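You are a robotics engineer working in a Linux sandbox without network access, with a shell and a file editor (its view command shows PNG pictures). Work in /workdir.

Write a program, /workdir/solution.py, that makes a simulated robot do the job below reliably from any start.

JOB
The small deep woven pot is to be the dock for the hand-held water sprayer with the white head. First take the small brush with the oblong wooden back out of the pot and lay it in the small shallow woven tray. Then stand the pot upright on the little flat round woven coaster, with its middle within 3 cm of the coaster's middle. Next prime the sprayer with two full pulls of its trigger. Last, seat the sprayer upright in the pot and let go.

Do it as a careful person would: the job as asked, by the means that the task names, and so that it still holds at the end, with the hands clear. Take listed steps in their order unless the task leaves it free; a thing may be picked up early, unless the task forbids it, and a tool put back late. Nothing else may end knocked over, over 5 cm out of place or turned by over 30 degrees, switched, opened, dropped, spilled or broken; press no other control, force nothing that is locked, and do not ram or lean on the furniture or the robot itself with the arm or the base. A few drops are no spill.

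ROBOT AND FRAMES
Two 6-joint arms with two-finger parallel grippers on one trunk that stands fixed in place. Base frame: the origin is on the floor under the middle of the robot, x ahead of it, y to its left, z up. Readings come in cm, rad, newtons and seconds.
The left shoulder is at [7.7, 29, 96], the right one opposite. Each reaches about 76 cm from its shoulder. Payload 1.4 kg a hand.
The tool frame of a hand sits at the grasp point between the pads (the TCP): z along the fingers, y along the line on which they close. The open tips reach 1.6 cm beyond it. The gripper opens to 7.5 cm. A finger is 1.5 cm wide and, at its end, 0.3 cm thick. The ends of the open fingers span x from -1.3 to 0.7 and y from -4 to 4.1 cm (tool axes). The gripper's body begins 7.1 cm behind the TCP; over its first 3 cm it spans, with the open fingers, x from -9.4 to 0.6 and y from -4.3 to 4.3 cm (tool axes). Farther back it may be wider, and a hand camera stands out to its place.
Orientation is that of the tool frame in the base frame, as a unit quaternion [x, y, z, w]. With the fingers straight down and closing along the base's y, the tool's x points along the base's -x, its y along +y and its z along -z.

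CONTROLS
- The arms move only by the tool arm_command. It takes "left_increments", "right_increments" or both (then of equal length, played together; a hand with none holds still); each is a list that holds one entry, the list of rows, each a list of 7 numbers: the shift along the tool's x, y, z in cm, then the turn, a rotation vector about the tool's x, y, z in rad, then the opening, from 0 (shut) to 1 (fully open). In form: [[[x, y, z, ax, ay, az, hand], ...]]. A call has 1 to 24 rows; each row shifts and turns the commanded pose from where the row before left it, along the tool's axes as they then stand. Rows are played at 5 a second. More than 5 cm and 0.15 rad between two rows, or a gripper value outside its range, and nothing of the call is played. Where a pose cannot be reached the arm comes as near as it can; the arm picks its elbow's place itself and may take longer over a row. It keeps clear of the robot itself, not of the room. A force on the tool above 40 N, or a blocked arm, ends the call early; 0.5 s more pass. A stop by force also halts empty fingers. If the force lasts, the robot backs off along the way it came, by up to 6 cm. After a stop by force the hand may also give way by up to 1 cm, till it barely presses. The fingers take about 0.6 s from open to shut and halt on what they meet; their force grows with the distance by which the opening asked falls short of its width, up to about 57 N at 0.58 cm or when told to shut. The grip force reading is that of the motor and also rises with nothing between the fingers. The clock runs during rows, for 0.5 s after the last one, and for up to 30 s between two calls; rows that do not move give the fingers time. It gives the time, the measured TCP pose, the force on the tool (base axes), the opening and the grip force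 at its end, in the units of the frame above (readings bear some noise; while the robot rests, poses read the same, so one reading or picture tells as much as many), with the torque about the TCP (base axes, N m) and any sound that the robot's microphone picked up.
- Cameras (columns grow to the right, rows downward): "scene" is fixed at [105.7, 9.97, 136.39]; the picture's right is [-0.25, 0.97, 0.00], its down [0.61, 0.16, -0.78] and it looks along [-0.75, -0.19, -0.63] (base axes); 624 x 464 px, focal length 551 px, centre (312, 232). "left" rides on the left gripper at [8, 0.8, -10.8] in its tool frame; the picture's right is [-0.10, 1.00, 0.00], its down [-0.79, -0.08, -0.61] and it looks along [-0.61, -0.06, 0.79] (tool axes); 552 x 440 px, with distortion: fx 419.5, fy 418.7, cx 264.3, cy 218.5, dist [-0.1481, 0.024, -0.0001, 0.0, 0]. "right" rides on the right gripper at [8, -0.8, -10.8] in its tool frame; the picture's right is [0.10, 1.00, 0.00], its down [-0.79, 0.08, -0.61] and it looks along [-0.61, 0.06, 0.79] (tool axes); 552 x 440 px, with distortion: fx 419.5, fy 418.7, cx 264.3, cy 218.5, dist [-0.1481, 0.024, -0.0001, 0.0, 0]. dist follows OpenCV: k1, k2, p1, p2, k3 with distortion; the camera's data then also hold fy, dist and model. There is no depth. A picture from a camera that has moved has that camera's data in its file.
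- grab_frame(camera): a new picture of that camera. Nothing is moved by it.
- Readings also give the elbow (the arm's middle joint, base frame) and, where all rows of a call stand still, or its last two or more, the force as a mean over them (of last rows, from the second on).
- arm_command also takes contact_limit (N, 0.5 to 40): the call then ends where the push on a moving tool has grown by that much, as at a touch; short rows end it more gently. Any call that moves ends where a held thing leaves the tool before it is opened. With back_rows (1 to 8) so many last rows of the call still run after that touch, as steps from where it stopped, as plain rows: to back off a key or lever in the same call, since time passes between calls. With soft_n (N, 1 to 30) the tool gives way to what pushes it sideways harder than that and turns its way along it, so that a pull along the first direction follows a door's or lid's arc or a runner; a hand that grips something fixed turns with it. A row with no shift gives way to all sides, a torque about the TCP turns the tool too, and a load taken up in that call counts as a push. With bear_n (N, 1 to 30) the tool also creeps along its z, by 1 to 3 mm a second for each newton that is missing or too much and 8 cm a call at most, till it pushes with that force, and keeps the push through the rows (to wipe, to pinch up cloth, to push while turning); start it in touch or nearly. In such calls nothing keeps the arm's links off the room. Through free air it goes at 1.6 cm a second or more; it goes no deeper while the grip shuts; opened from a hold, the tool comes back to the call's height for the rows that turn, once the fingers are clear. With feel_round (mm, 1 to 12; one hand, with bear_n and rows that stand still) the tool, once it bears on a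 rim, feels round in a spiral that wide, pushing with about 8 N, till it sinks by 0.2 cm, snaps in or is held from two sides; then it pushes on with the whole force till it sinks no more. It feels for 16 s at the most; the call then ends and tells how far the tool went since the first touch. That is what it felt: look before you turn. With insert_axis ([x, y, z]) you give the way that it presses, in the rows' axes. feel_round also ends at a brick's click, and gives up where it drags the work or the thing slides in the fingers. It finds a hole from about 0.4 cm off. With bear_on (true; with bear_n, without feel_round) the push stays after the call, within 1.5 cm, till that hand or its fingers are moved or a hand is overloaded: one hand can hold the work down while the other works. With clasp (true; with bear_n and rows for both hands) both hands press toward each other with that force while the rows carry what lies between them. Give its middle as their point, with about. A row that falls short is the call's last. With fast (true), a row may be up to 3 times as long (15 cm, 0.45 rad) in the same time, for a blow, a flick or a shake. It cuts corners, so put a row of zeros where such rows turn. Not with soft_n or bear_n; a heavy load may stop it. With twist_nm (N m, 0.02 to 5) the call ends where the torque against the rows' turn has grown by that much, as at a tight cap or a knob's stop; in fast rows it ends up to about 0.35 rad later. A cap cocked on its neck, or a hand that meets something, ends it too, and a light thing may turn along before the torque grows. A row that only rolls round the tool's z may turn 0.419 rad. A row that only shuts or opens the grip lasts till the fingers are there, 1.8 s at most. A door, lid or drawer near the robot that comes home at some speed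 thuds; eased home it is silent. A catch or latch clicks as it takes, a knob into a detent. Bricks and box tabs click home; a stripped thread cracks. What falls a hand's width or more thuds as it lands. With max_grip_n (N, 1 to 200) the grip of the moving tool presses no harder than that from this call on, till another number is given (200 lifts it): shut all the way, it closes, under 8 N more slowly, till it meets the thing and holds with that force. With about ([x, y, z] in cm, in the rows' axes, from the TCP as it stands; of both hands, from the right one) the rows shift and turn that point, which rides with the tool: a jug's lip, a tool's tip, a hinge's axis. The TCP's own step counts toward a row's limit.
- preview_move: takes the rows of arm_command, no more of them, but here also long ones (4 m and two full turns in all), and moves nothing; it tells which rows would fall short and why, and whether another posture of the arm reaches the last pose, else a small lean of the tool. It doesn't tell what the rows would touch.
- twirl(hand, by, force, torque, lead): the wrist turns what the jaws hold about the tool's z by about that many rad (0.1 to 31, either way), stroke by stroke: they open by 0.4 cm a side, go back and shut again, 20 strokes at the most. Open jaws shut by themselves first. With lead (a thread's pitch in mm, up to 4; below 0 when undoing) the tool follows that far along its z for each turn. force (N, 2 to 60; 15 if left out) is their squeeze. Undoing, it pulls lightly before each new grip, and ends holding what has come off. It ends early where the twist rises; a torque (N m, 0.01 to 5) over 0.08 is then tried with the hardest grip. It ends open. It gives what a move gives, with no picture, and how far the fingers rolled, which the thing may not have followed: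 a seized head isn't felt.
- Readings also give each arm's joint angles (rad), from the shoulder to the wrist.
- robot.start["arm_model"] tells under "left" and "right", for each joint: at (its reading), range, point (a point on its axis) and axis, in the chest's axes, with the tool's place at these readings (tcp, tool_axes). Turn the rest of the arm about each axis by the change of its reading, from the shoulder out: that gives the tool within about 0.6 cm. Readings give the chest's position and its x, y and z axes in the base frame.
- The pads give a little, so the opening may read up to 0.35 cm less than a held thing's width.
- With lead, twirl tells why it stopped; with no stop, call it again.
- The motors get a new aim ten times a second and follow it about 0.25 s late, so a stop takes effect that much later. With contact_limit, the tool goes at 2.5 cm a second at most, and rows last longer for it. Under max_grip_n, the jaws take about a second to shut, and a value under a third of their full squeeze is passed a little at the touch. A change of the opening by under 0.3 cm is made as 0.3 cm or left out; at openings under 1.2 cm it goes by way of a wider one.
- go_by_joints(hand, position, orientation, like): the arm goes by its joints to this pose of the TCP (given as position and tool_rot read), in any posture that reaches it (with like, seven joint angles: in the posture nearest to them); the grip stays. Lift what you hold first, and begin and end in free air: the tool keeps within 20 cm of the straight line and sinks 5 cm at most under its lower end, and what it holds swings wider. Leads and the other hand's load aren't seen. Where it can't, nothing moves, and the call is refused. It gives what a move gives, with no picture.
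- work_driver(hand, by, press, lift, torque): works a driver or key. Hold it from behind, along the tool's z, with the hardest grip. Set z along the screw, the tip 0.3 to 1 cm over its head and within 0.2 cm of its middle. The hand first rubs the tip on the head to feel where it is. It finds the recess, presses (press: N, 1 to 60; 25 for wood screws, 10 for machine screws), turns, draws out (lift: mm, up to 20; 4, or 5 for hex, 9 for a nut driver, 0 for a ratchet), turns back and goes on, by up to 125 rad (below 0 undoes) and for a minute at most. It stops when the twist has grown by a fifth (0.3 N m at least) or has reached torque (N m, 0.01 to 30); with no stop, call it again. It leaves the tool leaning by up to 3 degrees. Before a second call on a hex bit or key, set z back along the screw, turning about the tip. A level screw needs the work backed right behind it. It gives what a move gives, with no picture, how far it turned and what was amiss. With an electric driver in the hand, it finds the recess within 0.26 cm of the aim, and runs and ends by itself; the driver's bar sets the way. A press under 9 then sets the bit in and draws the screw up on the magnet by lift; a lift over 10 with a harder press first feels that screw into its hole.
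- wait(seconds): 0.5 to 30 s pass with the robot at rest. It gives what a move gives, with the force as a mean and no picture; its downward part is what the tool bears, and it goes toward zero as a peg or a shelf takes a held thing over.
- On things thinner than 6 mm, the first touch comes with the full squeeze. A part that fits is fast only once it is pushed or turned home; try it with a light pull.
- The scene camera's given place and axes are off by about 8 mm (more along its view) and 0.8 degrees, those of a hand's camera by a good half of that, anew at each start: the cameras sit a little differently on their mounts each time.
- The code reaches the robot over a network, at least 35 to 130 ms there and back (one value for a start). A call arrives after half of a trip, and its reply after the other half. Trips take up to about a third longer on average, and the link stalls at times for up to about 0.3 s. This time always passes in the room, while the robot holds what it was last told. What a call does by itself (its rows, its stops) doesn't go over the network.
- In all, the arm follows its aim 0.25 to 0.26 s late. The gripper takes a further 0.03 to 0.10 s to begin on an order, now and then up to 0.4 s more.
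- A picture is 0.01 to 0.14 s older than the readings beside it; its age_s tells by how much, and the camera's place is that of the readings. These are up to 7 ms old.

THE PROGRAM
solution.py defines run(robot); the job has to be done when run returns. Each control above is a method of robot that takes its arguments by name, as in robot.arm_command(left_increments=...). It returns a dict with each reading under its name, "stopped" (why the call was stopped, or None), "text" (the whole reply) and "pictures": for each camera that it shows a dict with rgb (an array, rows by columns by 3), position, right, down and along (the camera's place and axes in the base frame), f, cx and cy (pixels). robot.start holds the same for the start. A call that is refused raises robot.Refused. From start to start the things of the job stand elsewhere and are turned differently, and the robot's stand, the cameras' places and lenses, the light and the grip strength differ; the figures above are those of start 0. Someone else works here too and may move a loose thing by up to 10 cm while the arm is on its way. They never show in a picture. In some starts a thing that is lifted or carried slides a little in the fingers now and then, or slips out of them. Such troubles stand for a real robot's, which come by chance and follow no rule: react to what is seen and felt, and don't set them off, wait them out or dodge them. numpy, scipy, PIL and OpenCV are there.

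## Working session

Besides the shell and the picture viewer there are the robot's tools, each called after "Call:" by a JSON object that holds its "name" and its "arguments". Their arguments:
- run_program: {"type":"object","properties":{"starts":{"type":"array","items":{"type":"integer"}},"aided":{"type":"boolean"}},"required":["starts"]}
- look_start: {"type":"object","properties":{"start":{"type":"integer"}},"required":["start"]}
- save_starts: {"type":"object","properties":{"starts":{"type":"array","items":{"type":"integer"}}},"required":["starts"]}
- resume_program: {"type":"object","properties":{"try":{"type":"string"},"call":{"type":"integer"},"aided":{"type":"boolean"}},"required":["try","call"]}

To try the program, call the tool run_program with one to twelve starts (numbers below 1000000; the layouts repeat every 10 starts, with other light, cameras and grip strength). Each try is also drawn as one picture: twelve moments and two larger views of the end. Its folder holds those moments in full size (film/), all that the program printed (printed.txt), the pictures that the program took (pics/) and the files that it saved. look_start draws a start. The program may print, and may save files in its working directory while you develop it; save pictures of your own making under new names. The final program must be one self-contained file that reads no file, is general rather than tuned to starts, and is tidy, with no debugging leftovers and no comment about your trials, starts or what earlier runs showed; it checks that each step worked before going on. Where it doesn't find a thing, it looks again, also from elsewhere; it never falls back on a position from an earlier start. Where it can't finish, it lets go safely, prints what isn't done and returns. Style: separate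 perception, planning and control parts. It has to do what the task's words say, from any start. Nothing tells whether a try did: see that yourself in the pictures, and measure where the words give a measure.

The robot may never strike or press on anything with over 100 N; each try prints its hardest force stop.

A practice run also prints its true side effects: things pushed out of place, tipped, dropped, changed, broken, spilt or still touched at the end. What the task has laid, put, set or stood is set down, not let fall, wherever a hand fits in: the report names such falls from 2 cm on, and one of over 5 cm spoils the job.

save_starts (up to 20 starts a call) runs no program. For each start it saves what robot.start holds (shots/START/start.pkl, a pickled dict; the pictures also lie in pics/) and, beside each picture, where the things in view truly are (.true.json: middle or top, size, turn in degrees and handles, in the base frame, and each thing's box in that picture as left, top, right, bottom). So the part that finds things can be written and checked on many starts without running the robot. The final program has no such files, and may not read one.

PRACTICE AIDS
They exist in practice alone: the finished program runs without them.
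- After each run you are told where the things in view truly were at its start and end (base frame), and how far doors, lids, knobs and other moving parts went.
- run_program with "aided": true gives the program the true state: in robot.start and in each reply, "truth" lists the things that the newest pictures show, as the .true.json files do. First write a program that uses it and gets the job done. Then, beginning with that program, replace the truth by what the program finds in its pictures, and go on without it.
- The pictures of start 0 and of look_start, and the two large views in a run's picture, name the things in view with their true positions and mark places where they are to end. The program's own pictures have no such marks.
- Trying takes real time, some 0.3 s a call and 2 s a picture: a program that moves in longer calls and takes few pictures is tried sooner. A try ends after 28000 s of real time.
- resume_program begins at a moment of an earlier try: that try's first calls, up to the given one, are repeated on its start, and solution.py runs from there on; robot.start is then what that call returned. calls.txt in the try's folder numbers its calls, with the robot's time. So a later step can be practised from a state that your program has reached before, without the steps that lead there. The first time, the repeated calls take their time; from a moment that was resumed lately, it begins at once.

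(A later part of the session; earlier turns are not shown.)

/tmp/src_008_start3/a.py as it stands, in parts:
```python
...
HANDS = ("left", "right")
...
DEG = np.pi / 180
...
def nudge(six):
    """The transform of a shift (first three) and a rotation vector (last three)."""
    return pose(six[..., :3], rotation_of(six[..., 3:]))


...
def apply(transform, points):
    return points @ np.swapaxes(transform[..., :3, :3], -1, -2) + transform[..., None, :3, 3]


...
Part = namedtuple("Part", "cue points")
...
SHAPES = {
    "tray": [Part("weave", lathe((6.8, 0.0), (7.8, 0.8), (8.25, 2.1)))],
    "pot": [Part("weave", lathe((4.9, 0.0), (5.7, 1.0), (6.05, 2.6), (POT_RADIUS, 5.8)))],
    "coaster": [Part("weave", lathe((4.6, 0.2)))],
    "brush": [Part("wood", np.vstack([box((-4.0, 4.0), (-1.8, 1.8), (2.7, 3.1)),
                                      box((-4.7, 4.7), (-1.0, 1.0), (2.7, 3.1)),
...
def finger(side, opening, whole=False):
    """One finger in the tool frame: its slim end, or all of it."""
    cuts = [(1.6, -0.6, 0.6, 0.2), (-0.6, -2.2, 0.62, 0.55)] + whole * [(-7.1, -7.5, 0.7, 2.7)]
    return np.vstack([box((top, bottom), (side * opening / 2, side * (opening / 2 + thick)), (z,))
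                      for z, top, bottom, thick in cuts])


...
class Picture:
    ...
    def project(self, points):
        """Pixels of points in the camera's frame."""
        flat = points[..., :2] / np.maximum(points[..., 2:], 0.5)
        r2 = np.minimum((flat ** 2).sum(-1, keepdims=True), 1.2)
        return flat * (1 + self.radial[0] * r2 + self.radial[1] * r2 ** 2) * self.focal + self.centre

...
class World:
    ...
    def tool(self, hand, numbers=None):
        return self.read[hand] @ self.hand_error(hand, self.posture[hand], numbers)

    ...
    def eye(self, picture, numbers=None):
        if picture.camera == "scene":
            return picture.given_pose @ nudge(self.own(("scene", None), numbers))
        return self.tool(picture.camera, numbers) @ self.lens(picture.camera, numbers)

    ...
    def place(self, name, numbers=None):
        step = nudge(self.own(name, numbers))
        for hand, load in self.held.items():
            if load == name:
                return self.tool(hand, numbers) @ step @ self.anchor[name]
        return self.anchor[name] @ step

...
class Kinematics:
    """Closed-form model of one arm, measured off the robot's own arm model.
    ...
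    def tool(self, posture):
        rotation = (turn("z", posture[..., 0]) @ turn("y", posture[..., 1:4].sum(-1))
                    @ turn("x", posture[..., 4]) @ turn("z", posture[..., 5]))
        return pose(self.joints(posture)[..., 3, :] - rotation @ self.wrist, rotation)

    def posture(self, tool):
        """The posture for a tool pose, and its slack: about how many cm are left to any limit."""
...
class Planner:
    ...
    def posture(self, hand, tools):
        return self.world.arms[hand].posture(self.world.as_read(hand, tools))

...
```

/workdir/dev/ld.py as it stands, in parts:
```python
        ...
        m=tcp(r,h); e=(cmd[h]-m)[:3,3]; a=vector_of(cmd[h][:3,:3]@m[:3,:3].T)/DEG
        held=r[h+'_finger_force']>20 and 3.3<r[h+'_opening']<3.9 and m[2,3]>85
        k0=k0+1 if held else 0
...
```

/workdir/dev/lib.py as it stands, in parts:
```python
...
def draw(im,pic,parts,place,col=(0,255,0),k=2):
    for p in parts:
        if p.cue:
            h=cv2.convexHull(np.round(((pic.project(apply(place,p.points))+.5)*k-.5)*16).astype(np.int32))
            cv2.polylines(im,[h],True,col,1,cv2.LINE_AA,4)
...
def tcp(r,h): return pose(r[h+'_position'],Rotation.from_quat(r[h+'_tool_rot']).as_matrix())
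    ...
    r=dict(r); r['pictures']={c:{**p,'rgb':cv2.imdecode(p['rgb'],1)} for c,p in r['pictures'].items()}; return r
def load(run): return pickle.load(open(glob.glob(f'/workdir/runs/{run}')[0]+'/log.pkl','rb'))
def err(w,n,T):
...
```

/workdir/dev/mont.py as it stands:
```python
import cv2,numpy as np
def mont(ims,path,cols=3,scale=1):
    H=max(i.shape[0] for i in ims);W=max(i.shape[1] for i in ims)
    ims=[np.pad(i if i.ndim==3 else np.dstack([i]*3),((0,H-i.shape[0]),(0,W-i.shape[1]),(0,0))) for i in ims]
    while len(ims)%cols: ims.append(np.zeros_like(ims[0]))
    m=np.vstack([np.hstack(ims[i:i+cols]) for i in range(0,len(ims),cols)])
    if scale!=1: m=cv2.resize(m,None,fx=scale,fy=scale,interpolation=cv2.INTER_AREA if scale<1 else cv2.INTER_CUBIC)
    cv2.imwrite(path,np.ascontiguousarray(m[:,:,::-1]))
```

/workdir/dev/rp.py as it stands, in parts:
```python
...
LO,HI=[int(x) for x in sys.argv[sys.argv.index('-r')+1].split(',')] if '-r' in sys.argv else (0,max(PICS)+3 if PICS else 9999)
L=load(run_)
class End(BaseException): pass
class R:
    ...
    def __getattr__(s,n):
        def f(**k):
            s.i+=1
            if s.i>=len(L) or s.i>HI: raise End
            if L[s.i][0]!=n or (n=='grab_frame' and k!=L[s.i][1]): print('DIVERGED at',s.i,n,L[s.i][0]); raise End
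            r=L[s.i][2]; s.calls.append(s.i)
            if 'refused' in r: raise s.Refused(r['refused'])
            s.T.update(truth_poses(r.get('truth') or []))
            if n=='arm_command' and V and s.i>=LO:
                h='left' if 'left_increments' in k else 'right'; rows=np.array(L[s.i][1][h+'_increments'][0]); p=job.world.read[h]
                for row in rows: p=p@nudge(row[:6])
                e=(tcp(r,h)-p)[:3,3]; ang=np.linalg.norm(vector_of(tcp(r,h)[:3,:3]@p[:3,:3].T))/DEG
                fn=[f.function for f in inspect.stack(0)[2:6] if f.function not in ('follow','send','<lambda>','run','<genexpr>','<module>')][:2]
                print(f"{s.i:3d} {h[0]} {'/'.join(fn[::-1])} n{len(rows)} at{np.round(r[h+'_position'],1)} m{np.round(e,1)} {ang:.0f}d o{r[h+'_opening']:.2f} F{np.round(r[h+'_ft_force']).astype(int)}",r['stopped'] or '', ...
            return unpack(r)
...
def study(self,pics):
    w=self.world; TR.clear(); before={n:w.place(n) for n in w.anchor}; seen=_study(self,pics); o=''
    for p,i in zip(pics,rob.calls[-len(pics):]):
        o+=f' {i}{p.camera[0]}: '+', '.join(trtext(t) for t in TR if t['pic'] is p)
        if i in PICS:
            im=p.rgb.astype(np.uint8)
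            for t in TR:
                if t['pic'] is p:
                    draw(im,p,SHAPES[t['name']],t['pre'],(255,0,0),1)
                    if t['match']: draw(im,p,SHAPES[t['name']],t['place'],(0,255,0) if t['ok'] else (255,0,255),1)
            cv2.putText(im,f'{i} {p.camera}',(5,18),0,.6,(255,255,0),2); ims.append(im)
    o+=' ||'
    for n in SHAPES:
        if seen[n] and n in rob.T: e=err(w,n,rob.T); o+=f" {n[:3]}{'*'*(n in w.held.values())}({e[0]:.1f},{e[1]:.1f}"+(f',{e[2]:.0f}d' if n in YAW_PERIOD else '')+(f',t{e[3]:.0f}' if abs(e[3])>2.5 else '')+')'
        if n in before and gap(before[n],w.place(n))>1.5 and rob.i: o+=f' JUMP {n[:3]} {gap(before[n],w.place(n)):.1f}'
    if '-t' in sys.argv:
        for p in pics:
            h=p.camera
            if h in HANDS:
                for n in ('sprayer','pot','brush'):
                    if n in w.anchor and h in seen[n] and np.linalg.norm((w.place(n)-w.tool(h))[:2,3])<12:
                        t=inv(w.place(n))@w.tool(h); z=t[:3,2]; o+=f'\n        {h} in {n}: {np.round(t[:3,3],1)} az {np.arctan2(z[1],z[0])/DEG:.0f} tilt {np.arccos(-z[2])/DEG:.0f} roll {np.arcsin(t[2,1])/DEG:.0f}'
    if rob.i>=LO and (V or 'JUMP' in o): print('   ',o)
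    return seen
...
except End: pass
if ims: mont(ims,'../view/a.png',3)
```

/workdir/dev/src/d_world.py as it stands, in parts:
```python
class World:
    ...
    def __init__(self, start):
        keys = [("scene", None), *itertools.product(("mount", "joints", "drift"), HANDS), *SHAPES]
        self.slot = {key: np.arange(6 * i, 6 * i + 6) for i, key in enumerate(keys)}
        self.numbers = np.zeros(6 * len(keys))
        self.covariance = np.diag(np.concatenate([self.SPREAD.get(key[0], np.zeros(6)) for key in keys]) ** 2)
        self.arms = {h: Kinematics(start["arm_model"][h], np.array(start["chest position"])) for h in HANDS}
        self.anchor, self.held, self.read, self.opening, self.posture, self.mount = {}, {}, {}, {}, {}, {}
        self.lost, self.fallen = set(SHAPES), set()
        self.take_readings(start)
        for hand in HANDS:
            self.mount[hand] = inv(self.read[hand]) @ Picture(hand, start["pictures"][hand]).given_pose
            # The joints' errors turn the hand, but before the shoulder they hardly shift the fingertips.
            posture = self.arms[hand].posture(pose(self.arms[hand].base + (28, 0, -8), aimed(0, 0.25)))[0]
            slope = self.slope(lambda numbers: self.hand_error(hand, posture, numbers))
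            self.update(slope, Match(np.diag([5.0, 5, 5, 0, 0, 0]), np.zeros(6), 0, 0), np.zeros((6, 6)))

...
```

```bash
cd /workdir/dev; python rp.py 008_start7 -v -t -r 45,163 2>&1 | cut -c1-175 | tail -130
```

```text
     44s: tra 60/1.00, pot 60/1.00, coa 60/1.00, bru 60/1.00, spr 128/0.99 45l: pot 19/0.68, bru XX 19/0.59 || tra(-0.0,-0.1) pot(0.1,-0.3) coa(0.0,-0.3) bru(0.2,-0.0,-0d) spr
        left in pot: [-8.2 -2.1 11. ] az -30 tilt 59 roll 0
 46 l reach/settle n3 at[46.3 -7.4 80.4] m[-0.5  0.1 -0.2] 1d o4.40 F[-5  5  3]   
     47l: pot 18/0.72, bru XX 15/0.56 || pot(0.1,-0.3)
        left in pot: [-6.2 -3.4  8.8] az -30 tilt 59 roll -0
 48 l reach/settle n2 at[48.2 -8.2 79.1] m[ 0.  -0.1  0.2] 0d o4.40 F[-4  3  2]   
     49l: pot 21/0.95, bru XX 11/0.61 || pot(0.1,-0.2)
        left in pot: [-4.4 -4.4  7.3] az -30 tilt 60 roll 0
 50 l reach/settle n4 at[50.  -9.  76.5] m[-0.  -0.  -0.1] 0d o4.40 F[-3  4  2]   
 51 l pick/set_opening n2 at[50.2 -9.  76.8] m[ 0.2 -0.   0.3] 1d o0.68 F[-3  3  4]   
 52 l pick/take_weight n2 at[50.2 -8.9 77.3] m[ 0.   0.2 -1. ] 1d o0.64 F[ 4 -4 -5]   
 53 l pick/take_weight n2 at[50.  -8.9 78.1] m[-0.2  0.2 -0.7] 2d o0.64 F[ 4 -6 -6]   
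 54 l pick/take_weight n1 at[50.  -9.1 78.7] m[-0.1 -0.  -0.1] 1d o0.64 F[ 4 -4 -2]   
 55 l move/put n5 at[54.3 -8.2 80.5] m[ 0.1 -0.2  1.5] 2d o0.64 F[-2  1  1]   
 56 l move/put n5 at[59.3 -6.6 78.9] m[-0.  -0.  -0.1] 0d o0.64 F[-8  5  2]   
 57 l move/put n5 at[64.6 -5.2 79. ] m[ 0.1 -0.1  0.1] 0d o0.64 F[-2  1  0]   
 58 l move/put n3 at[67.7 -4.4 79.3] m[ 0.1 -0.1  0.2] 0d o0.64 F[-13   5   2]   
     59s: tra 60/1.00, pot 28/0.67, coa 18/1.00, bru 59/0.98, spr 122/0.95 60l: pot XX 12/0.75 61r: tra 30/1.00, pot 19/1.00, coa XX 0/0.00, bru 49/0.82 || tra(-0.0,-0.2) pot*
 62 l move/put n1 at[67.6 -4.2 78.9] m[ 0.  -0.1  0.3] 0d o0.64 F[0 0 0]   
 63 l move/put n2 at[67.6 -4.2 77.9] m[ 0. -0.  0.] 0d o0.64 F[0 0 1]   
 64 l put/touch_down n2 at[67.8 -4.2 77.8] m[ 0.2 -0.1  0.6] 1d o0.64 F[-3  0  2]   
 65 l put/touch_down n1 at[68.2 -4.4 77.8] m[ 0.2  0.2 -0.3] 1d o0.64 F[-7  3  3]   
 66 l release/set_opening n4 at[68.1 -4.4 77.9] m[-0.  -0.   0.1] 0d o4.44 F[2 0 0]   
 67 l release/leave n6 at[63.4 -0.6 82.6] m[-0.3  0.1 -1.9] 2d o4.44 F[11 -6 -4]   
     68l: pot 20/0.67 || pot(1.0,-0.4)
        left in pot: [-6.8 -1.2 10.4] az -30 tilt 59 roll -0
     69s: tra 60/1.00, pot 44/0.77, coa 23/1.00, bru 60/1.00, spr 116/0.90 || tra(0.1,-0.1) pot(0.5,-0.4) coa(0.2,-0.3) bru(0.4,-0.0,-0d) spr(0.0,-0.2,0d)
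     70s: tra 60/1.00, pot 44/0.77, coa 24/1.00, bru 58/0.97, spr 116/0.90 || tra(0.2,-0.1) pot(0.3,-0.4) coa(0.2,-0.3) bru(0.4,-0.0,-0d) spr(0.1,-0.2,0d)
 71 l watch/go n18 at[52.7 20.9 99.9] m[0.4 0.1 0.4] 1d o4.44 F[ 8 -1  2]   
 72 l watch/go n17 at[29.9 34.8 97.8] m[-0.1  0.4  0.4] 1d o4.44 F[3 0 2]   
 73 r reach/go n18 at[ 56.6 -24.8  91. ] m[-0.6  0.2  0.3] 1d o6.00 F[-6 -1  0]   
 74 r reach/go n11 at[66.6 -7.8 84.8] m[ 0.4 -0.1  0.3] 0d o6.00 F[-4 -2  2]   
 75 r reach/set_opening n2 at[66.7 -7.7 85. ] m[0.1 0.1 0.2] 0d o4.40 F[-4 -2  0]   
 76 r reach/settle n1 at[66.5 -7.6 84.8] m[ 0.3 -0.   0.1] 0d o4.40 F[6 2 0]   
     77s: tra 34/1.00, pot 47/0.78, coa 25/1.00, bru 42/1.00, spr 127/0.99 78r: pot 27/0.79 || tra(0.2,-0.2) pot(0.4,-0.3) coa(0.2,-0.3) bru(0.5,-0.1,-0d) spr(0.1,-0.2,1d)
        right in pot: [-1.7 -8.  11.5] az 30 tilt 60 roll -0
 79 r reach/settle n3 at[68.5 -6.5 82.4] m[-0.1 -0.   0. ] 0d o4.40 F[-7 -4  3]   
     80r: pot 21/0.78 || pot(0.3,-0.3)
        right in pot: [ 0.  -6.7  9.2] az 30 tilt 60 roll -0
 81 r reach/settle n2 at[70.  -5.9 80.6] m[-0.  0.  0.] 0d o4.40 F[-9 -3  2]   
     82r: pot 19/0.70 || pot(0.4,-0.3)
        right in pot: [ 1.4 -5.8  7.2] az 30 tilt 61 roll -0
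 83 r reach/settle n4 at[72.2 -5.1 78.4] m[0.1 0.1 0.1] 0d o4.40 F[-12  -6   3]   
 84 r pick/set_opening n2 at[72.3 -4.8 78.9] m[0.1 0.3 0.4] 1d o0.56 F[-1  0  2]   
 85 r pick/take_weight n2 at[72.3 -4.7 79.2] m[-0.   0.  -1.2] 0d o0.56 F[11  4 -3]   
 86 r pick/take_weight n2 at[71.8 -5.  79.4] m[-0.5 -0.2 -1.2] 2d o0.56 F[16  5 -6]   
 87 r pick/take_weight n2 at[71.9 -5.  79.9] m[-0.4 -0.2 -1. ] 2d o0.56 F[14  4 -4]   
 88 r pick/take_weight n2 at[72.2 -4.9 80.5] m[-0.1 -0.2 -0.3] 1d o0.56 F[-2 -2 -2]   
 89 r move/put n5 at[73.2 -5.1 83.9] m[0.6 0.2 2.8] 3d o0.56 F[-8 -4  1]   
 90 r move/put n3 at[72.6 -5.5 80.8] m[ 0.  -0.  -0.1] 0d o0.56 F[2 0 0]   
     91s: tra 56/1.00, pot 48/1.00, bru 59/0.98, spr 125/0.98 92r: pot 21/0.95 93l: tra 36/0.82, pot XX 14/0.47, coa XX 10/0.53, bru 56/0.93 || tra(0.1,-0.2) pot*(0.1,-0.7,t-3
        right in pot: [ 3.  -4.9  5.4] az 32 tilt 58 roll 3
 94 r put/settle n1 at[71.5 -5.3 79.2] m[-0.3  0.2 -1.5] 1d o0.56 F[16  8 -4]   
 95 r put/settle n2 at[71.7 -5.4 79.9] m[-0.3  0.  -0.8] 1d o0.56 F[14  7 -4]   
 96 r move/put n1 at[71.9 -5.5 79.8] m[-0.  -0.   0.1] 0d o0.56 F[ 9  5 -3]   
 97 r move/put n1 at[72.  -5.5 79.7] m[0.1 0.  0.6] 0d o0.56 F[ 9  4 -2]   
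 98 r put/touch_down n2 at[72.1 -5.5 79.7] m[ 0.2 -0.   0.8] 1d o0.56 F[-3 -2  0]   
 99 r put/touch_down n3 at[71.8 -5.6 79. ] m[0.6 0.2 1.3] 2d o0.56 F[-1 -1  2]   
100 r release/set_opening n4 at[71.9 -5.6 79. ] m[0.1 0.  0. ] 0d o4.44 F[-4 -2  2]   
101 r release/leave n7 at[65.6 -6.  84.1] m[-0.2 -0.3 -1.6] 2d o4.44 F[ 6  2 -1]   
     102r: pot 33/0.92 || pot(0.6,-0.3)
        right in pot: [-2.3 -7.8 10.7] az 31 tilt 56 roll 2
     103s: tra 50/1.00, pot 51/0.85, bru 56/0.93, spr 126/0.98 || tra(0.1,-0.2) pot(0.3,-0.3) bru(0.3,-0.1,-1d) spr(0.0,-0.3,0d)
     104s: tra 49/1.00, pot 51/0.85, bru 55/0.96, spr 127/0.98 || tra(0.2,-0.1) pot(0.2,-0.3) bru(0.4,-0.1,-1d) spr(0.0,-0.2,0d)
105 r watch/go n18 at[ 49.8 -30.8  93.1] m[0.1 0.2 0.1] 1d o4.44 F[8 0 0]   
106 r watch/go n15 at[ 30.2 -34.3  97.4] m[ 0.  -0.3  0.2] 0d o4.44 F[ 2  0 -1]   
107 l reach/go n18 at[52.8 27.6 94.1] m[-0.  -0.1  0.7] 1d o4.44 F[0 1 3]   
108 l reach/go n17 at[56.2 13.4 86.6] m[ 0.1  0.  -0.2] 1d o4.44 F[-3  1  4]   
109 l reach/set_opening n2 at[56.2 13.5 86.6] m[ 0.   0.1 -0. ] 0d o7.52 F[-1 -1  0]   
     110s: tra 60/1.00, pot 49/0.82, bru 59/0.98, spr 126/0.98 111l: spr 132/0.82 || tra(0.2,-0.2) pot(0.2,-0.4) bru(0.4,-0.1,-1d) spr(0.1,-0.3,1d)
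        left in sprayer: [ 1.7  9.7 15.3] az -90 tilt 90 roll 0
112 l reach/settle n3 at[59.8 13.1 86.8] m[-0.3 -0.3  0.3] 1d o7.52 F[-4  2  2]   
     113l: spr 115/0.88 || spr(0.2,-0.3,1d)
        left in sprayer: [ 1.1  6.3 15.5] az -91 tilt 91 roll -0
114 l reach/settle n2 at[62.6 13.5 86.5] m[ 0.1  0.  -0. ] 0d o7.52 F[-4  1  3]   
     115l: spr 96/0.75 || spr(0.2,-0.3,1d)
        left in sprayer: [ 1.4  3.5 15.1] az -90 tilt 90 roll 0
116 l reach/settle n4 at[65.8 13.5 86.7] m[ 0.  -0.1  0.1] 0d o7.52 F[ 0 -1  1]   
117 l prime/set_opening n4 at[65.8 13.4 86.6] m[ 0.  -0.1 -0.1] 1d o5.28 F[-4  0  1]   click
118 l prime/set_opening n8 at[65.8 13.5 86.6] m[0.  0.2 0. ] 0d o7.48 F[-3  0  2]   
119 l prime/set_opening n4 at[65.8 13.4 86.6] m[-0.  -0.1  0. ] 0d o5.16 F[-2  0  2]   click
120 l prime/set_opening n8 at[65.8 13.6 86.6] m[0.1 0.2 0. ] 0d o7.44 F[-3  1  1]   
121 l let_go/leave n7 at[56.8 13.4 85.3] m[ 0.1  0.2 -1.3] 2d o7.44 F[ 3 -1 -3]   
     122s: tra 60/1.00, pot 49/0.82, bru 58/0.97, spr XX 49/0.38, spr 98/0.98 || tra(0.2,-0.2) pot(0.2,-0.4) bru(0.5,-0.1,-1d) spr(0.2,-0.3,-0d) JUMP spr 2.8
123 l watch/go n18 at[48.6 24.1 89.6] m[-0.5 -0.2  0.1] 1d o7.44 F[ 2 -2 -4]   
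124 l watch/go n18 at[33.9 35.  95.2] m[ 0.2  0.  -0.1] 0d o7.44 F[ 1  0 -2]   
125 l watch/go n3 at[29.7 34.6 97.3] m[-0.   0.1  0. ] 0d o7.44 F[ 1 -2 -3]   
126 r reach/go n18 at[ 55.3 -20.3  93.9] m[-0.5  0.1  0.5] 1d o4.44 F[0 0 2]   
127 r reach/go n15 at[58.8  6.4 88.4] m[ 0.3 -0.1  0.1] 0d o4.44 F[-9 -4  3]   
128 r reach/set_opening n2 at[58.8  6.5 88.6] m[0.  0.1 0.1] 0d o4.92 F[-3 -2  3]   
     129s: tra 60/1.00, pot 50/0.83, bru 60/1.00, spr 98/0.98 130r: spr 114/1.00 || tra(0.2,-0.1) pot(0.2,-0.4) bru(0.5,-0.1,-1d) spr(0.3,-0.1,1d)
        right in sprayer: [-4.8  8.  15.3] az -61 tilt 82 roll -0
131 r reach/settle n3 at[60.6 10.  88.8] m[0.1 0.1 0.3] 1d o4.92 F[-9 -5  3]   
     132r: spr 100/0.94 || spr(0.3,-0.2,1d)
        right in sprayer: [-2.8  4.5 15.5] az -61 tilt 82 roll -1
133 r reach/settle n2 at[61.3 12.  88.6] m[-0.1 -0.   0.1] 0d o4.92 F[-10  -5   2]   
     134r: spr 88/0.99 || spr(0.3,-0.1,2d)
        right in sprayer: [-1.6  2.9 15.2] az -60 tilt 82 roll -0
135 r reach/settle n5 at[63.  14.8 88.6] m[ 0.2 -0.2  0. ] 0d o4.92 F[-12  -8   1]   
136 r pick/set_opening n2 at[62.8 15.  88.7] m[-0.1  0.2  0. ] 0d o3.60 F[-3 -3  3]   
137 r pick/take_weight n2 at[62.9 15.  88.8] m[ 0.  -0.  -1.4] 0d o3.60 F[ 2  0 -2]   
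138 r pick/take_weight n2 at[62.7 14.9 88.8] m[-0.1 -0.1 -1.4] 1d o3.60 F[ 3  1 -3]   
139 r pick/take_weight n2 at[62.7 14.8 88.9] m[-0.2 -0.2 -1.4] 3d o3.60 F[ 6  4 -6]   
140 r pick/take_weight n2 at[62.6 14.8 89. ] m[-0.3 -0.2 -1.4] 3d o3.60 F[ 6  4 -5]   
141 r pick/take_weight n2 at[62.7 14.9 89.6] m[-0.3 -0.1 -0.9] 2d o3.60 F[-6 -3 -4]   
142 r pick/take_weight n2 at[62.9 15.  90.4] m[-0.1 -0.  -0.3] 0d o3.60 F[-9 -6 -4]   
143 r move/put n5 at[64.5 12.  92.7] m[-0.3  0.3  0.4] 1d o3.56 F[ 4  1 -5]   
144 r move/put n5 at[65.9  9.4 96.2] m[-0.3 -0.1 -0.2] 0d o3.56 F[ 2  0 -6]   
145 r move/put n5 at[68.3  4.4 97.5] m[-0.  -0.1  0.5] 1d o3.56 F[15  8 -4]   
146 r move/put n5 at[70.7 -0.4 97.2] m[-0.   0.   0.2] 0d o3.56 F[ 1  2 -4]   
     147s: tra 37/1.00, pot 39/0.85, bru 54/1.00, spr 74/0.82 148r: spr 53/0.96 149l: tra 20/0.91, pot 32/0.62, bru 40/1.00, spr 97/0.92 || tra(0.2,-0.2) pot(0.3,-0.5) bru(0.5
        right in sprayer: [ 0.  -0.1 15. ] az -61 tilt 86 roll 4
150 r put/settle n1 at[71.  -0.6 98.1] m[0.1 0.1 1. ] 1d o3.56 F[14  5 -4]   
151 r move/put n9 at[70.6 -0.9 91.4] m[0.6 0.2 1.2] 1d o3.56 F[1 0 0]   
152 r move/put n3 at[70.8 -0.8 89.3] m[ 0.  -0.1 -0.1] 0d o3.56 F[-12  -4   1]   
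153 r put/touch_down n2 at[70.8 -0.8 89.3] m[0.1 0.  0.7] 1d o3.56 F[-2  0  0]   
154 r put/touch_down n5 at[70.8 -0.7 89.2] m[1.  0.  3.2] 5d o3.56 F[-6 -2  0]   
155 r release/set_opening n4 at[70.8 -0.7 88.9] m[ 0.   0.  -0.3] 0d o4.88 F[-3 -1  2]   
156 r release/leave n7 at[64.2 -6.9 87.4] m[-0.1  0.2 -1.6] 1d o4.88 F[ 8  3 -5]   
     157r: spr XX 40/0.28 ||
     158s: tra 20/1.00, pot 39/0.81, spr 94/0.84 || tra(0.2,-0.1) pot(0.3,-0.3) spr(0.2,-0.2,7d)
159 l watch/go n6 at[29.5 34.4 97.2] m[-0.1 -0.  -0.1] 0d o7.44 F[-2 -3 -3]   
160 r watch/go n18 at[ 54.4 -30.   97.5] m[ 0.1 -0.   0.5] 1d o4.88 F[7 0 0]   
161 r watch/go n18 at[ 30.  -34.2  97.3] m[-0.1 -0.1  0.3] 0d o4.88 F[ 1 -1  2]   
     162s: tra 60/1.00, pot 37/0.84, bru 60/1.00, spr 116/0.97 || tra(0.3,-0.1) pot(0.3,-0.3) bru(0.5,0.0,-0d) spr(0.1,-0.2,3d)
The job is done.
```

```bash
cd /workdir/dev; cat > fr.py <<'E'
from lib import *
import matplotlib; matplotlib.use('Agg'); import matplotlib.pyplot as plt
runs=sorted(glob.glob('/workdir/runs/00[78]*'))[:14]
fig,ax=plt.subplots(2,6,figsize=(20,7)); tab=[]
for d in runs:
    L=pickle.load(open(d+'/log.pkl','rb')); s=L[0][2]; arms={h:Kinematics(s['arm_model'][h],np.array(s['chest position'])) for h in HANDS}
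    cmd={h:tcp(s,h) for h in HANDS}; prev={h:tcp(s,h) for h in HANDS}; D={h:[] for h in HANDS}
    for i,(n,k,r) in enumerate(L):
        if n!='arm_command' or 'refused' in r: continue
        h='left' if 'left_increments' in k else 'right'; a=arms[h]; Q=[a.posture(cmd[h])[0]]
        for row in k[h+'_increments'][0]: cmd[h]=cmd[h]@nudge(np.array(row[:6])); Q.append(a.posture(cmd[h])[0])
        m=tcp(r,h); q=a.posture(m)[0]; Q=np.array(Q)
        if r['stopped'] or 'out of reach' in r['text']: cmd[h]=m
        elif r[h+'_finger_force']<5 and len(Q)>2:
            dq=Q[-1]-Q[max(0,len(Q)-5)]; mono=np.abs(np.diff(Q[-5:],axis=0)).sum(0)<1.05*np.abs(dq)
            D[h].append(np.r_[(Q[-1]-q)/DEG,np.where(mono,dq/DEG,0),q/DEG,np.linalg.norm(m[:2,3]-a.base[:2])])
    for h in HANDS:
        X=np.array(D[h]).reshape(-1,19); o=''
        for j in range(6):
            p=X[:,6+j]>3; n=X[:,6+j]<-3
            o+=f" | {np.mean(X[p,j]) if p.any() else np.nan:+.1f}({np.std(X[p,j]) if p.any() else 0:.1f}) {np.mean(X[n,j]) if n.any() else np.nan:+.1f}({np.std(X[n,j]) if n.any() else 0:.1f})"
            ax[0,j].plot(X[:,6+j].clip(-15,15),X[:,j],'.',ms=3); ax[1,j].plot(X[p,18],X[p,j],'r.',X[n,18],X[n,j],'b.',ms=3)
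        print(os.path.basename(d),h[0],o)
plt.tight_layout(); plt.savefig('../view/a.png',dpi=80)
E
python fr.py 2>&1 | tail -30
```

```text
Traceback (most recent call last):
  File "/workdir/dev/fr.py", line 2, in <module>
    import matplotlib; matplotlib.use('Agg'); import matplotlib.pyplot as plt
    ^^^^^^^^^^^^^^^^^
ModuleNotFoundError: No module named 'matplotlib'
```

View /workdir/view/a.png

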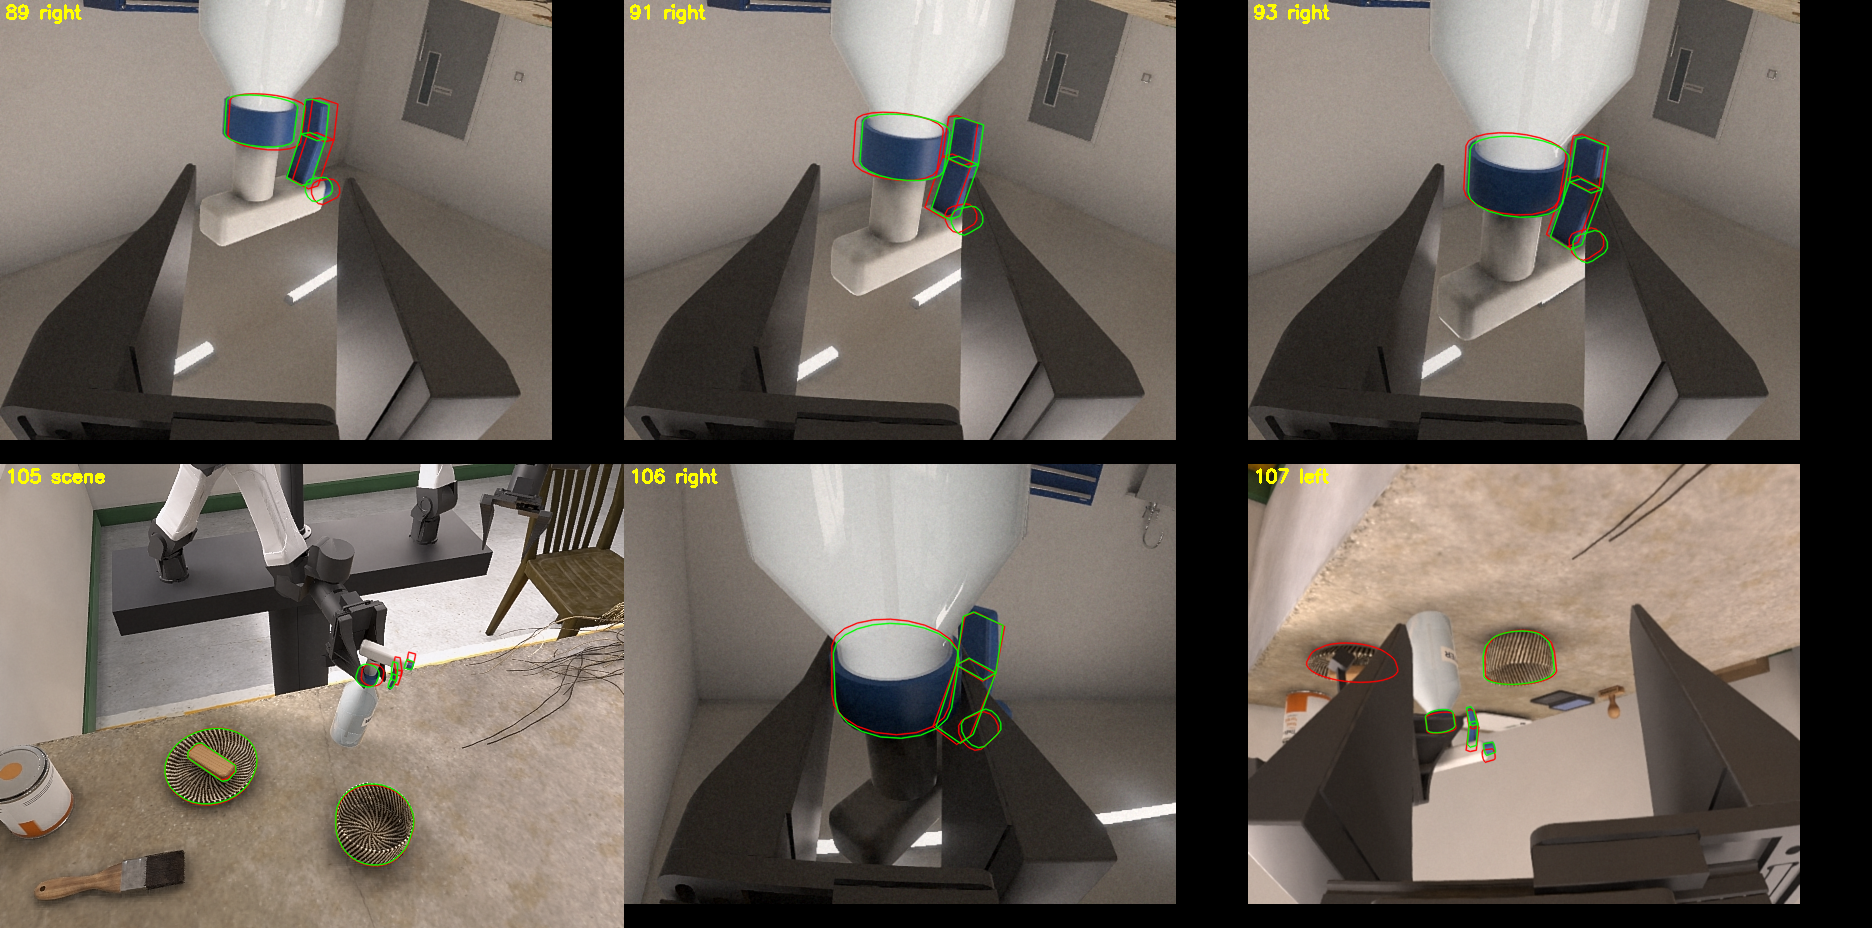

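```bash
cd /workdir/dev; sed -i '/matplotlib/d; s/^fig,ax=.*$/ALL=[]/; /ax\[0,j\]/d; /^plt/d' fr.py; sed -i 's/^        print(os.path.basename(d),h\[0\],o)/        print(os.path.basename(d),h[0],o); ALL.append(X)/' fr.py; cat >> fr.py <<'E'
X=np.vstack(ALL)
for j in range(6):
    print(j,end=': ')
    for lo,hi in ((15,30),(30,42),(42,54),(54,75)):
        k=(X[:,18]>lo)&(X[:,18]<hi); p=k&(X[:,6+j]>2); n=k&(X[:,6+j]<-2)
        print(f"r{lo}: {np.median(X[p,j]) if p.any() else np.nan:+.2f} {np.median(X[n,j]) if n.any() else np.nan:+.2f}",end='  ')
    print()
E
python fr.py 2>&1 | tail -36
```

```text
007_start0 l  | +0.4(0.2) +0.0(0.0) | +nan(0.0) -0.1(0.0) | +0.1(0.1) +nan(0.0) | +nan(0.0) +0.1(0.2) | +0.5(0.2) -0.4(0.0) | +0.8(0.1) +0.1(0.0)
007_start0 r  | +0.2(0.1) -0.4(0.1) | +0.6(0.2) -0.8(0.3) | +0.5(0.3) -0.4(0.2) | +0.2(0.2) -0.5(0.4) | +0.3(0.3) -0.7(0.0) | +nan(0.0) -0.7(0.1)
007_start1 l  | +0.2(0.1) -0.3(0.1) | +0.5(0.2) -0.7(0.3) | +0.1(0.3) -0.6(0.0) | +0.3(0.3) -0.9(0.4) | +0.7(0.2) -0.5(0.2) | +0.4(0.2) -0.3(0.2)
007_start1 r  | +0.2(0.1) -0.2(0.2) | +0.8(0.3) -0.6(0.2) | +0.3(0.3) -0.9(0.3) | +0.4(0.3) -0.4(0.2) | +0.5(0.3) -0.4(0.2) | +0.3(0.2) -0.2(0.3)
007_start2 l  | +0.2(0.3) +nan(0.0) | +nan(0.0) -0.3(0.2) | +0.1(0.3) +nan(0.0) | +nan(0.0) -0.3(0.0) | +0.4(0.2) -0.4(0.0) | +0.5(0.4) -0.2(0.0)
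007_start2 r  | +0.4(0.1) -0.1(0.1) | +0.5(0.3) -0.9(0.4) | +0.5(0.3) -0.4(0.2) | +0.5(0.2) -0.3(0.4) | +0.6(0.1) -0.5(0.1) | +0.4(0.0) -0.2(0.1)
007_start3 l  | +0.4(0.2) -0.3(0.2) | +0.4(0.1) -0.3(0.2) | +0.2(0.2) -0.7(0.1) | +0.8(0.0) -0.3(0.1) | +0.5(0.1) -0.5(0.1) | +0.7(0.1) -0.3(0.2)
007_start3 r  | +0.1(0.1) -0.3(0.2) | +0.8(0.3) -0.6(0.4) | +0.6(0.4) -0.5(0.4) | +0.2(0.6) -0.7(0.6) | +0.2(0.1) -0.3(0.1) | +0.5(0.4) -0.3(0.3)
007_start4 l  | +0.3(0.1) -0.3(0.0) | +nan(0.0) -0.4(0.1) | +0.4(0.1) +nan(0.0) | +nan(0.0) -0.1(0.0) | +0.6(0.0) -0.6(0.0) | +0.3(0.1) -0.2(0.0)
007_start4 r  | +0.3(0.0) +0.0(0.1) | +0.8(0.3) -0.6(0.2) | +0.3(0.2) -0.7(0.3) | +0.4(0.3) -0.6(0.3) | +0.4(0.0) -0.2(0.1) | +nan(0.0) -0.1(0.1)
007_start5 l  | +0.3(0.0) +nan(0.0) | +0.6(0.1) -0.7(0.1) | +0.6(0.2) -0.9(0.0) | +0.6(0.1) -0.3(0.1) | +0.4(0.1) -0.2(0.1) | +0.3(0.1) -0.5(0.1)
007_start5 r  | +nan(0.0) -0.2(0.2) | +nan(0.0) -0.6(0.2) | +nan(0.0) +nan(0.0) | +nan(0.0) +nan(0.0) | +nan(0.0) -0.4(0.0) | +nan(0.0) -0.4(0.2)
007_start6 l  | +0.4(0.0) -0.4(0.0) | +0.7(0.2) -0.5(0.3) | +0.5(0.1) -0.5(0.2) | +0.5(0.3) -0.6(0.1) | +0.5(0.1) -0.5(0.0) | +0.5(0.2) -0.5(0.0)
007_start6 r  | +0.2(0.1) -0.4(0.1) | +0.7(0.1) -0.6(0.5) | +0.4(0.3) -0.6(0.2) | +0.6(0.2) -0.4(0.3) | +0.6(0.0) -0.4(0.0) | +0.3(0.1) -0.6(0.4)
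007_start7 l  | +0.3(0.1) -0.1(0.0) | +0.5(0.0) -0.4(0.1) | +0.3(0.1) -0.6(0.0) | +nan(0.0) +nan(0.0) | +0.5(0.1) -0.2(0.0) | +0.4(0.1) -0.4(0.0)
007_start7 r  | +0.2(0.1) -0.6(0.4) | +0.2(0.5) -0.9(0.5) | +0.6(0.4) -0.6(0.5) | +0.7(0.4) -0.0(0.4) | +0.2(0.3) -1.0(0.3) | +0.4(0.3) -0.6(0.4)
007_start8 l  | +0.3(0.1) -0.1(0.2) | +0.6(0.2) -0.4(0.4) | +0.3(0.5) -0.6(0.2) | +0.1(0.2) -1.0(0.3) | +0.7(0.2) +0.1(0.1) | +0.8(0.2) -0.0(0.2)
007_start8 r  | +0.6(0.4) +0.1(0.3) | +0.7(0.6) -0.8(0.4) | +0.6(0.5) -0.6(0.6) | +0.5(0.6) -0.4(0.5) | +0.6(0.3) -0.4(0.1) | +0.6(0.4) +0.1(0.4)
007_start9 l  | +0.2(0.1) -0.2(0.1) | +0.6(0.1) -0.4(0.3) | +0.2(0.1) -0.6(0.2) | +0.6(0.2) -0.4(0.2) | +0.3(0.2) -0.3(0.1) | +0.2(0.1) -0.2(0.0)
007_start9 r  | +0.1(0.0) -0.4(0.1) | +0.9(0.2) -0.5(0.4) | +0.4(0.2) -0.5(0.3) | +0.5(0.2) -0.4(0.2) | +nan(0.0) -0.5(0.1) | +0.3(0.1) -0.5(0.2)
008_start3 l  | +0.6(0.1) -0.1(0.0) | -0.1(0.0) -0.3(0.0) | +0.2(0.1) -0.5(0.0) | -0.0(0.0) -0.2(0.0) | +0.7(0.2) -0.5(0.0) | +0.5(0.5) -0.2(0.0)
008_start3 r  | -0.0(0.2) -0.1(0.4) | +0.9(0.3) -0.3(0.7) | +0.1(0.5) -0.5(0.3) | +0.1(0.4) -0.5(0.5) | -0.1(0.3) -0.2(0.4) | +0.5(0.0) -0.1(0.7)
008_start5 l  | +0.2(0.1) -0.4(0.0) | +0.6(0.2) -0.6(0.1) | +0.0(0.3) -0.8(0.2) | +0.8(0.4) -0.3(0.3) | +0.4(0.2) -0.9(0.0) | +0.2(0.1) +nan(0.0)
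008_start5 r  | +nan(0.0) -0.3(0.0) | +nan(0.0) -0.4(0.1) | +0.4(0.0) +nan(0.0) | +nan(0.0) +nan(0.0) | +nan(0.0) -0.5(0.0) | +nan(0.0) -0.8(0.1)
008_start7 l  | +0.3(0.1) -0.2(0.1) | +0.6(0.3) -0.7(0.3) | +0.2(0.1) -0.4(0.1) | +0.5(0.3) -0.6(0.4) | +0.4(0.2) -0.5(0.2) | +0.3(0.2) -0.4(0.0)
008_start7 r  | +0.3(0.1) -0.2(0.1) | +0.8(0.2) -0.8(0.3) | +0.4(0.4) -0.3(0.3) | +0.5(0.3) -0.4(0.4) | +0.3(0.2) -0.4(0.1) | +0.2(0.1) -0.4(0.3)
008_start8 l  | +0.2(0.1) -0.1(0.2) | +0.5(0.3) -0.7(0.2) | +0.4(0.3) -0.5(0.3) | +0.6(0.4) -0.9(0.2) | +0.4(0.2) -0.4(0.3) | +0.4(0.2) -0.0(0.0)
008_start8 r  | +0.1(0.0) -0.5(0.2) | +0.5(0.3) -1.0(0.5) | +0.9(0.3) -0.0(0.4) | +0.2(0.3) -0.7(0.3) | +nan(0.0) -0.3(0.1) | +0.3(0.1) -0.6(0.2)
0: r15: +0.34 -0.23  r30: +0.19 -0.20  r42: +0.20 -0.23  r54: +0.22 -0.21  
1: r15: +0.35 -0.31  r30: +0.45 -0.66  r42: +0.66 -0.71  r54: +0.81 -0.93  
2: r15: +0.38 -0.54  r30: +0.52 -0.54  r42: +0.47 -0.54  r54: +0.44 -0.52  
3: r15: +0.26 -0.17  r30: +0.33 -0.32  r42: +0.51 -0.51  r54: +0.46 -0.52  
4: r15: +0.53 -0.41  r30: +0.32 -0.37  r42: +0.32 -0.40  r54: +0.33 -0.36  
5: r15: +0.62 -0.36  r30: +0.37 -0.33  r42: +0.36 -0.24  r54: +0.24 -0.38  
```

```bash
cd /workdir/dev; python - <<'E'
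s=open('rp.py').read()
s=s.replace("            cv2.putText(im,f'{i} {p.camera}'","""            if '-m' in sys.argv:
                E=inv(w.eye(p)); draw(im,p,[Part('x',q.points) for q in SHAPES['sprayer'][4:]],E@w.place('sprayer'),(0,255,255),1)
                for h in HANDS:
                    if np.linalg.norm((w.tool(h)-w.place('sprayer'))[:2,3])<12: draw(im,p,[Part('x',finger(sd,w.opening[h],True)) for sd in (-1,1)],E@w.tool(h),(255,255,0),1)
                if p.camera!=ZOOM[0]: 
                    c=p.project(apply(E@w.place('sprayer'),np.array([[0,0,16.]])))[0].astype(int); x0,y0=max(0,c[0]-92),max(0,c[1]-73); im=cv2.resize(im[y0:y0+146,x0:x0+184],None,fx=3,fy=3,interpolation=cv2.INTER_CUBIC)
            cv2.putText(im,f'{i} {p.camera}'""").replace("L=load(run_)","L=load(run_); ZOOM=[sys.argv[sys.argv.index('-m')+1]] if '-m' in sys.argv else None")
open('rp.py','w').write(s)
E
python rp.py 008_start3 -m right -p 89,93,105,106,107,139 2>&1 | tail -2
```

```text
Putting the sprayer aside: the right arm was stopped in row 3 (right hand): the arm was blocked; the commanded pose is now the measured one
     105s: tra 60/1.00, pot 60/1.00, bru 60/1.00, spr 73/0.82 106r: spr 27/0.79 107l: tra XX 0/0.00, pot 39/0.65, spr 122/0.98 || tra(-1.2,0.3) pot(-0.9,0.2) bru(-1.0,0.4,-1d) spr*(-1.6,0.2,4d,t-5) JUMP spr 2.4
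```

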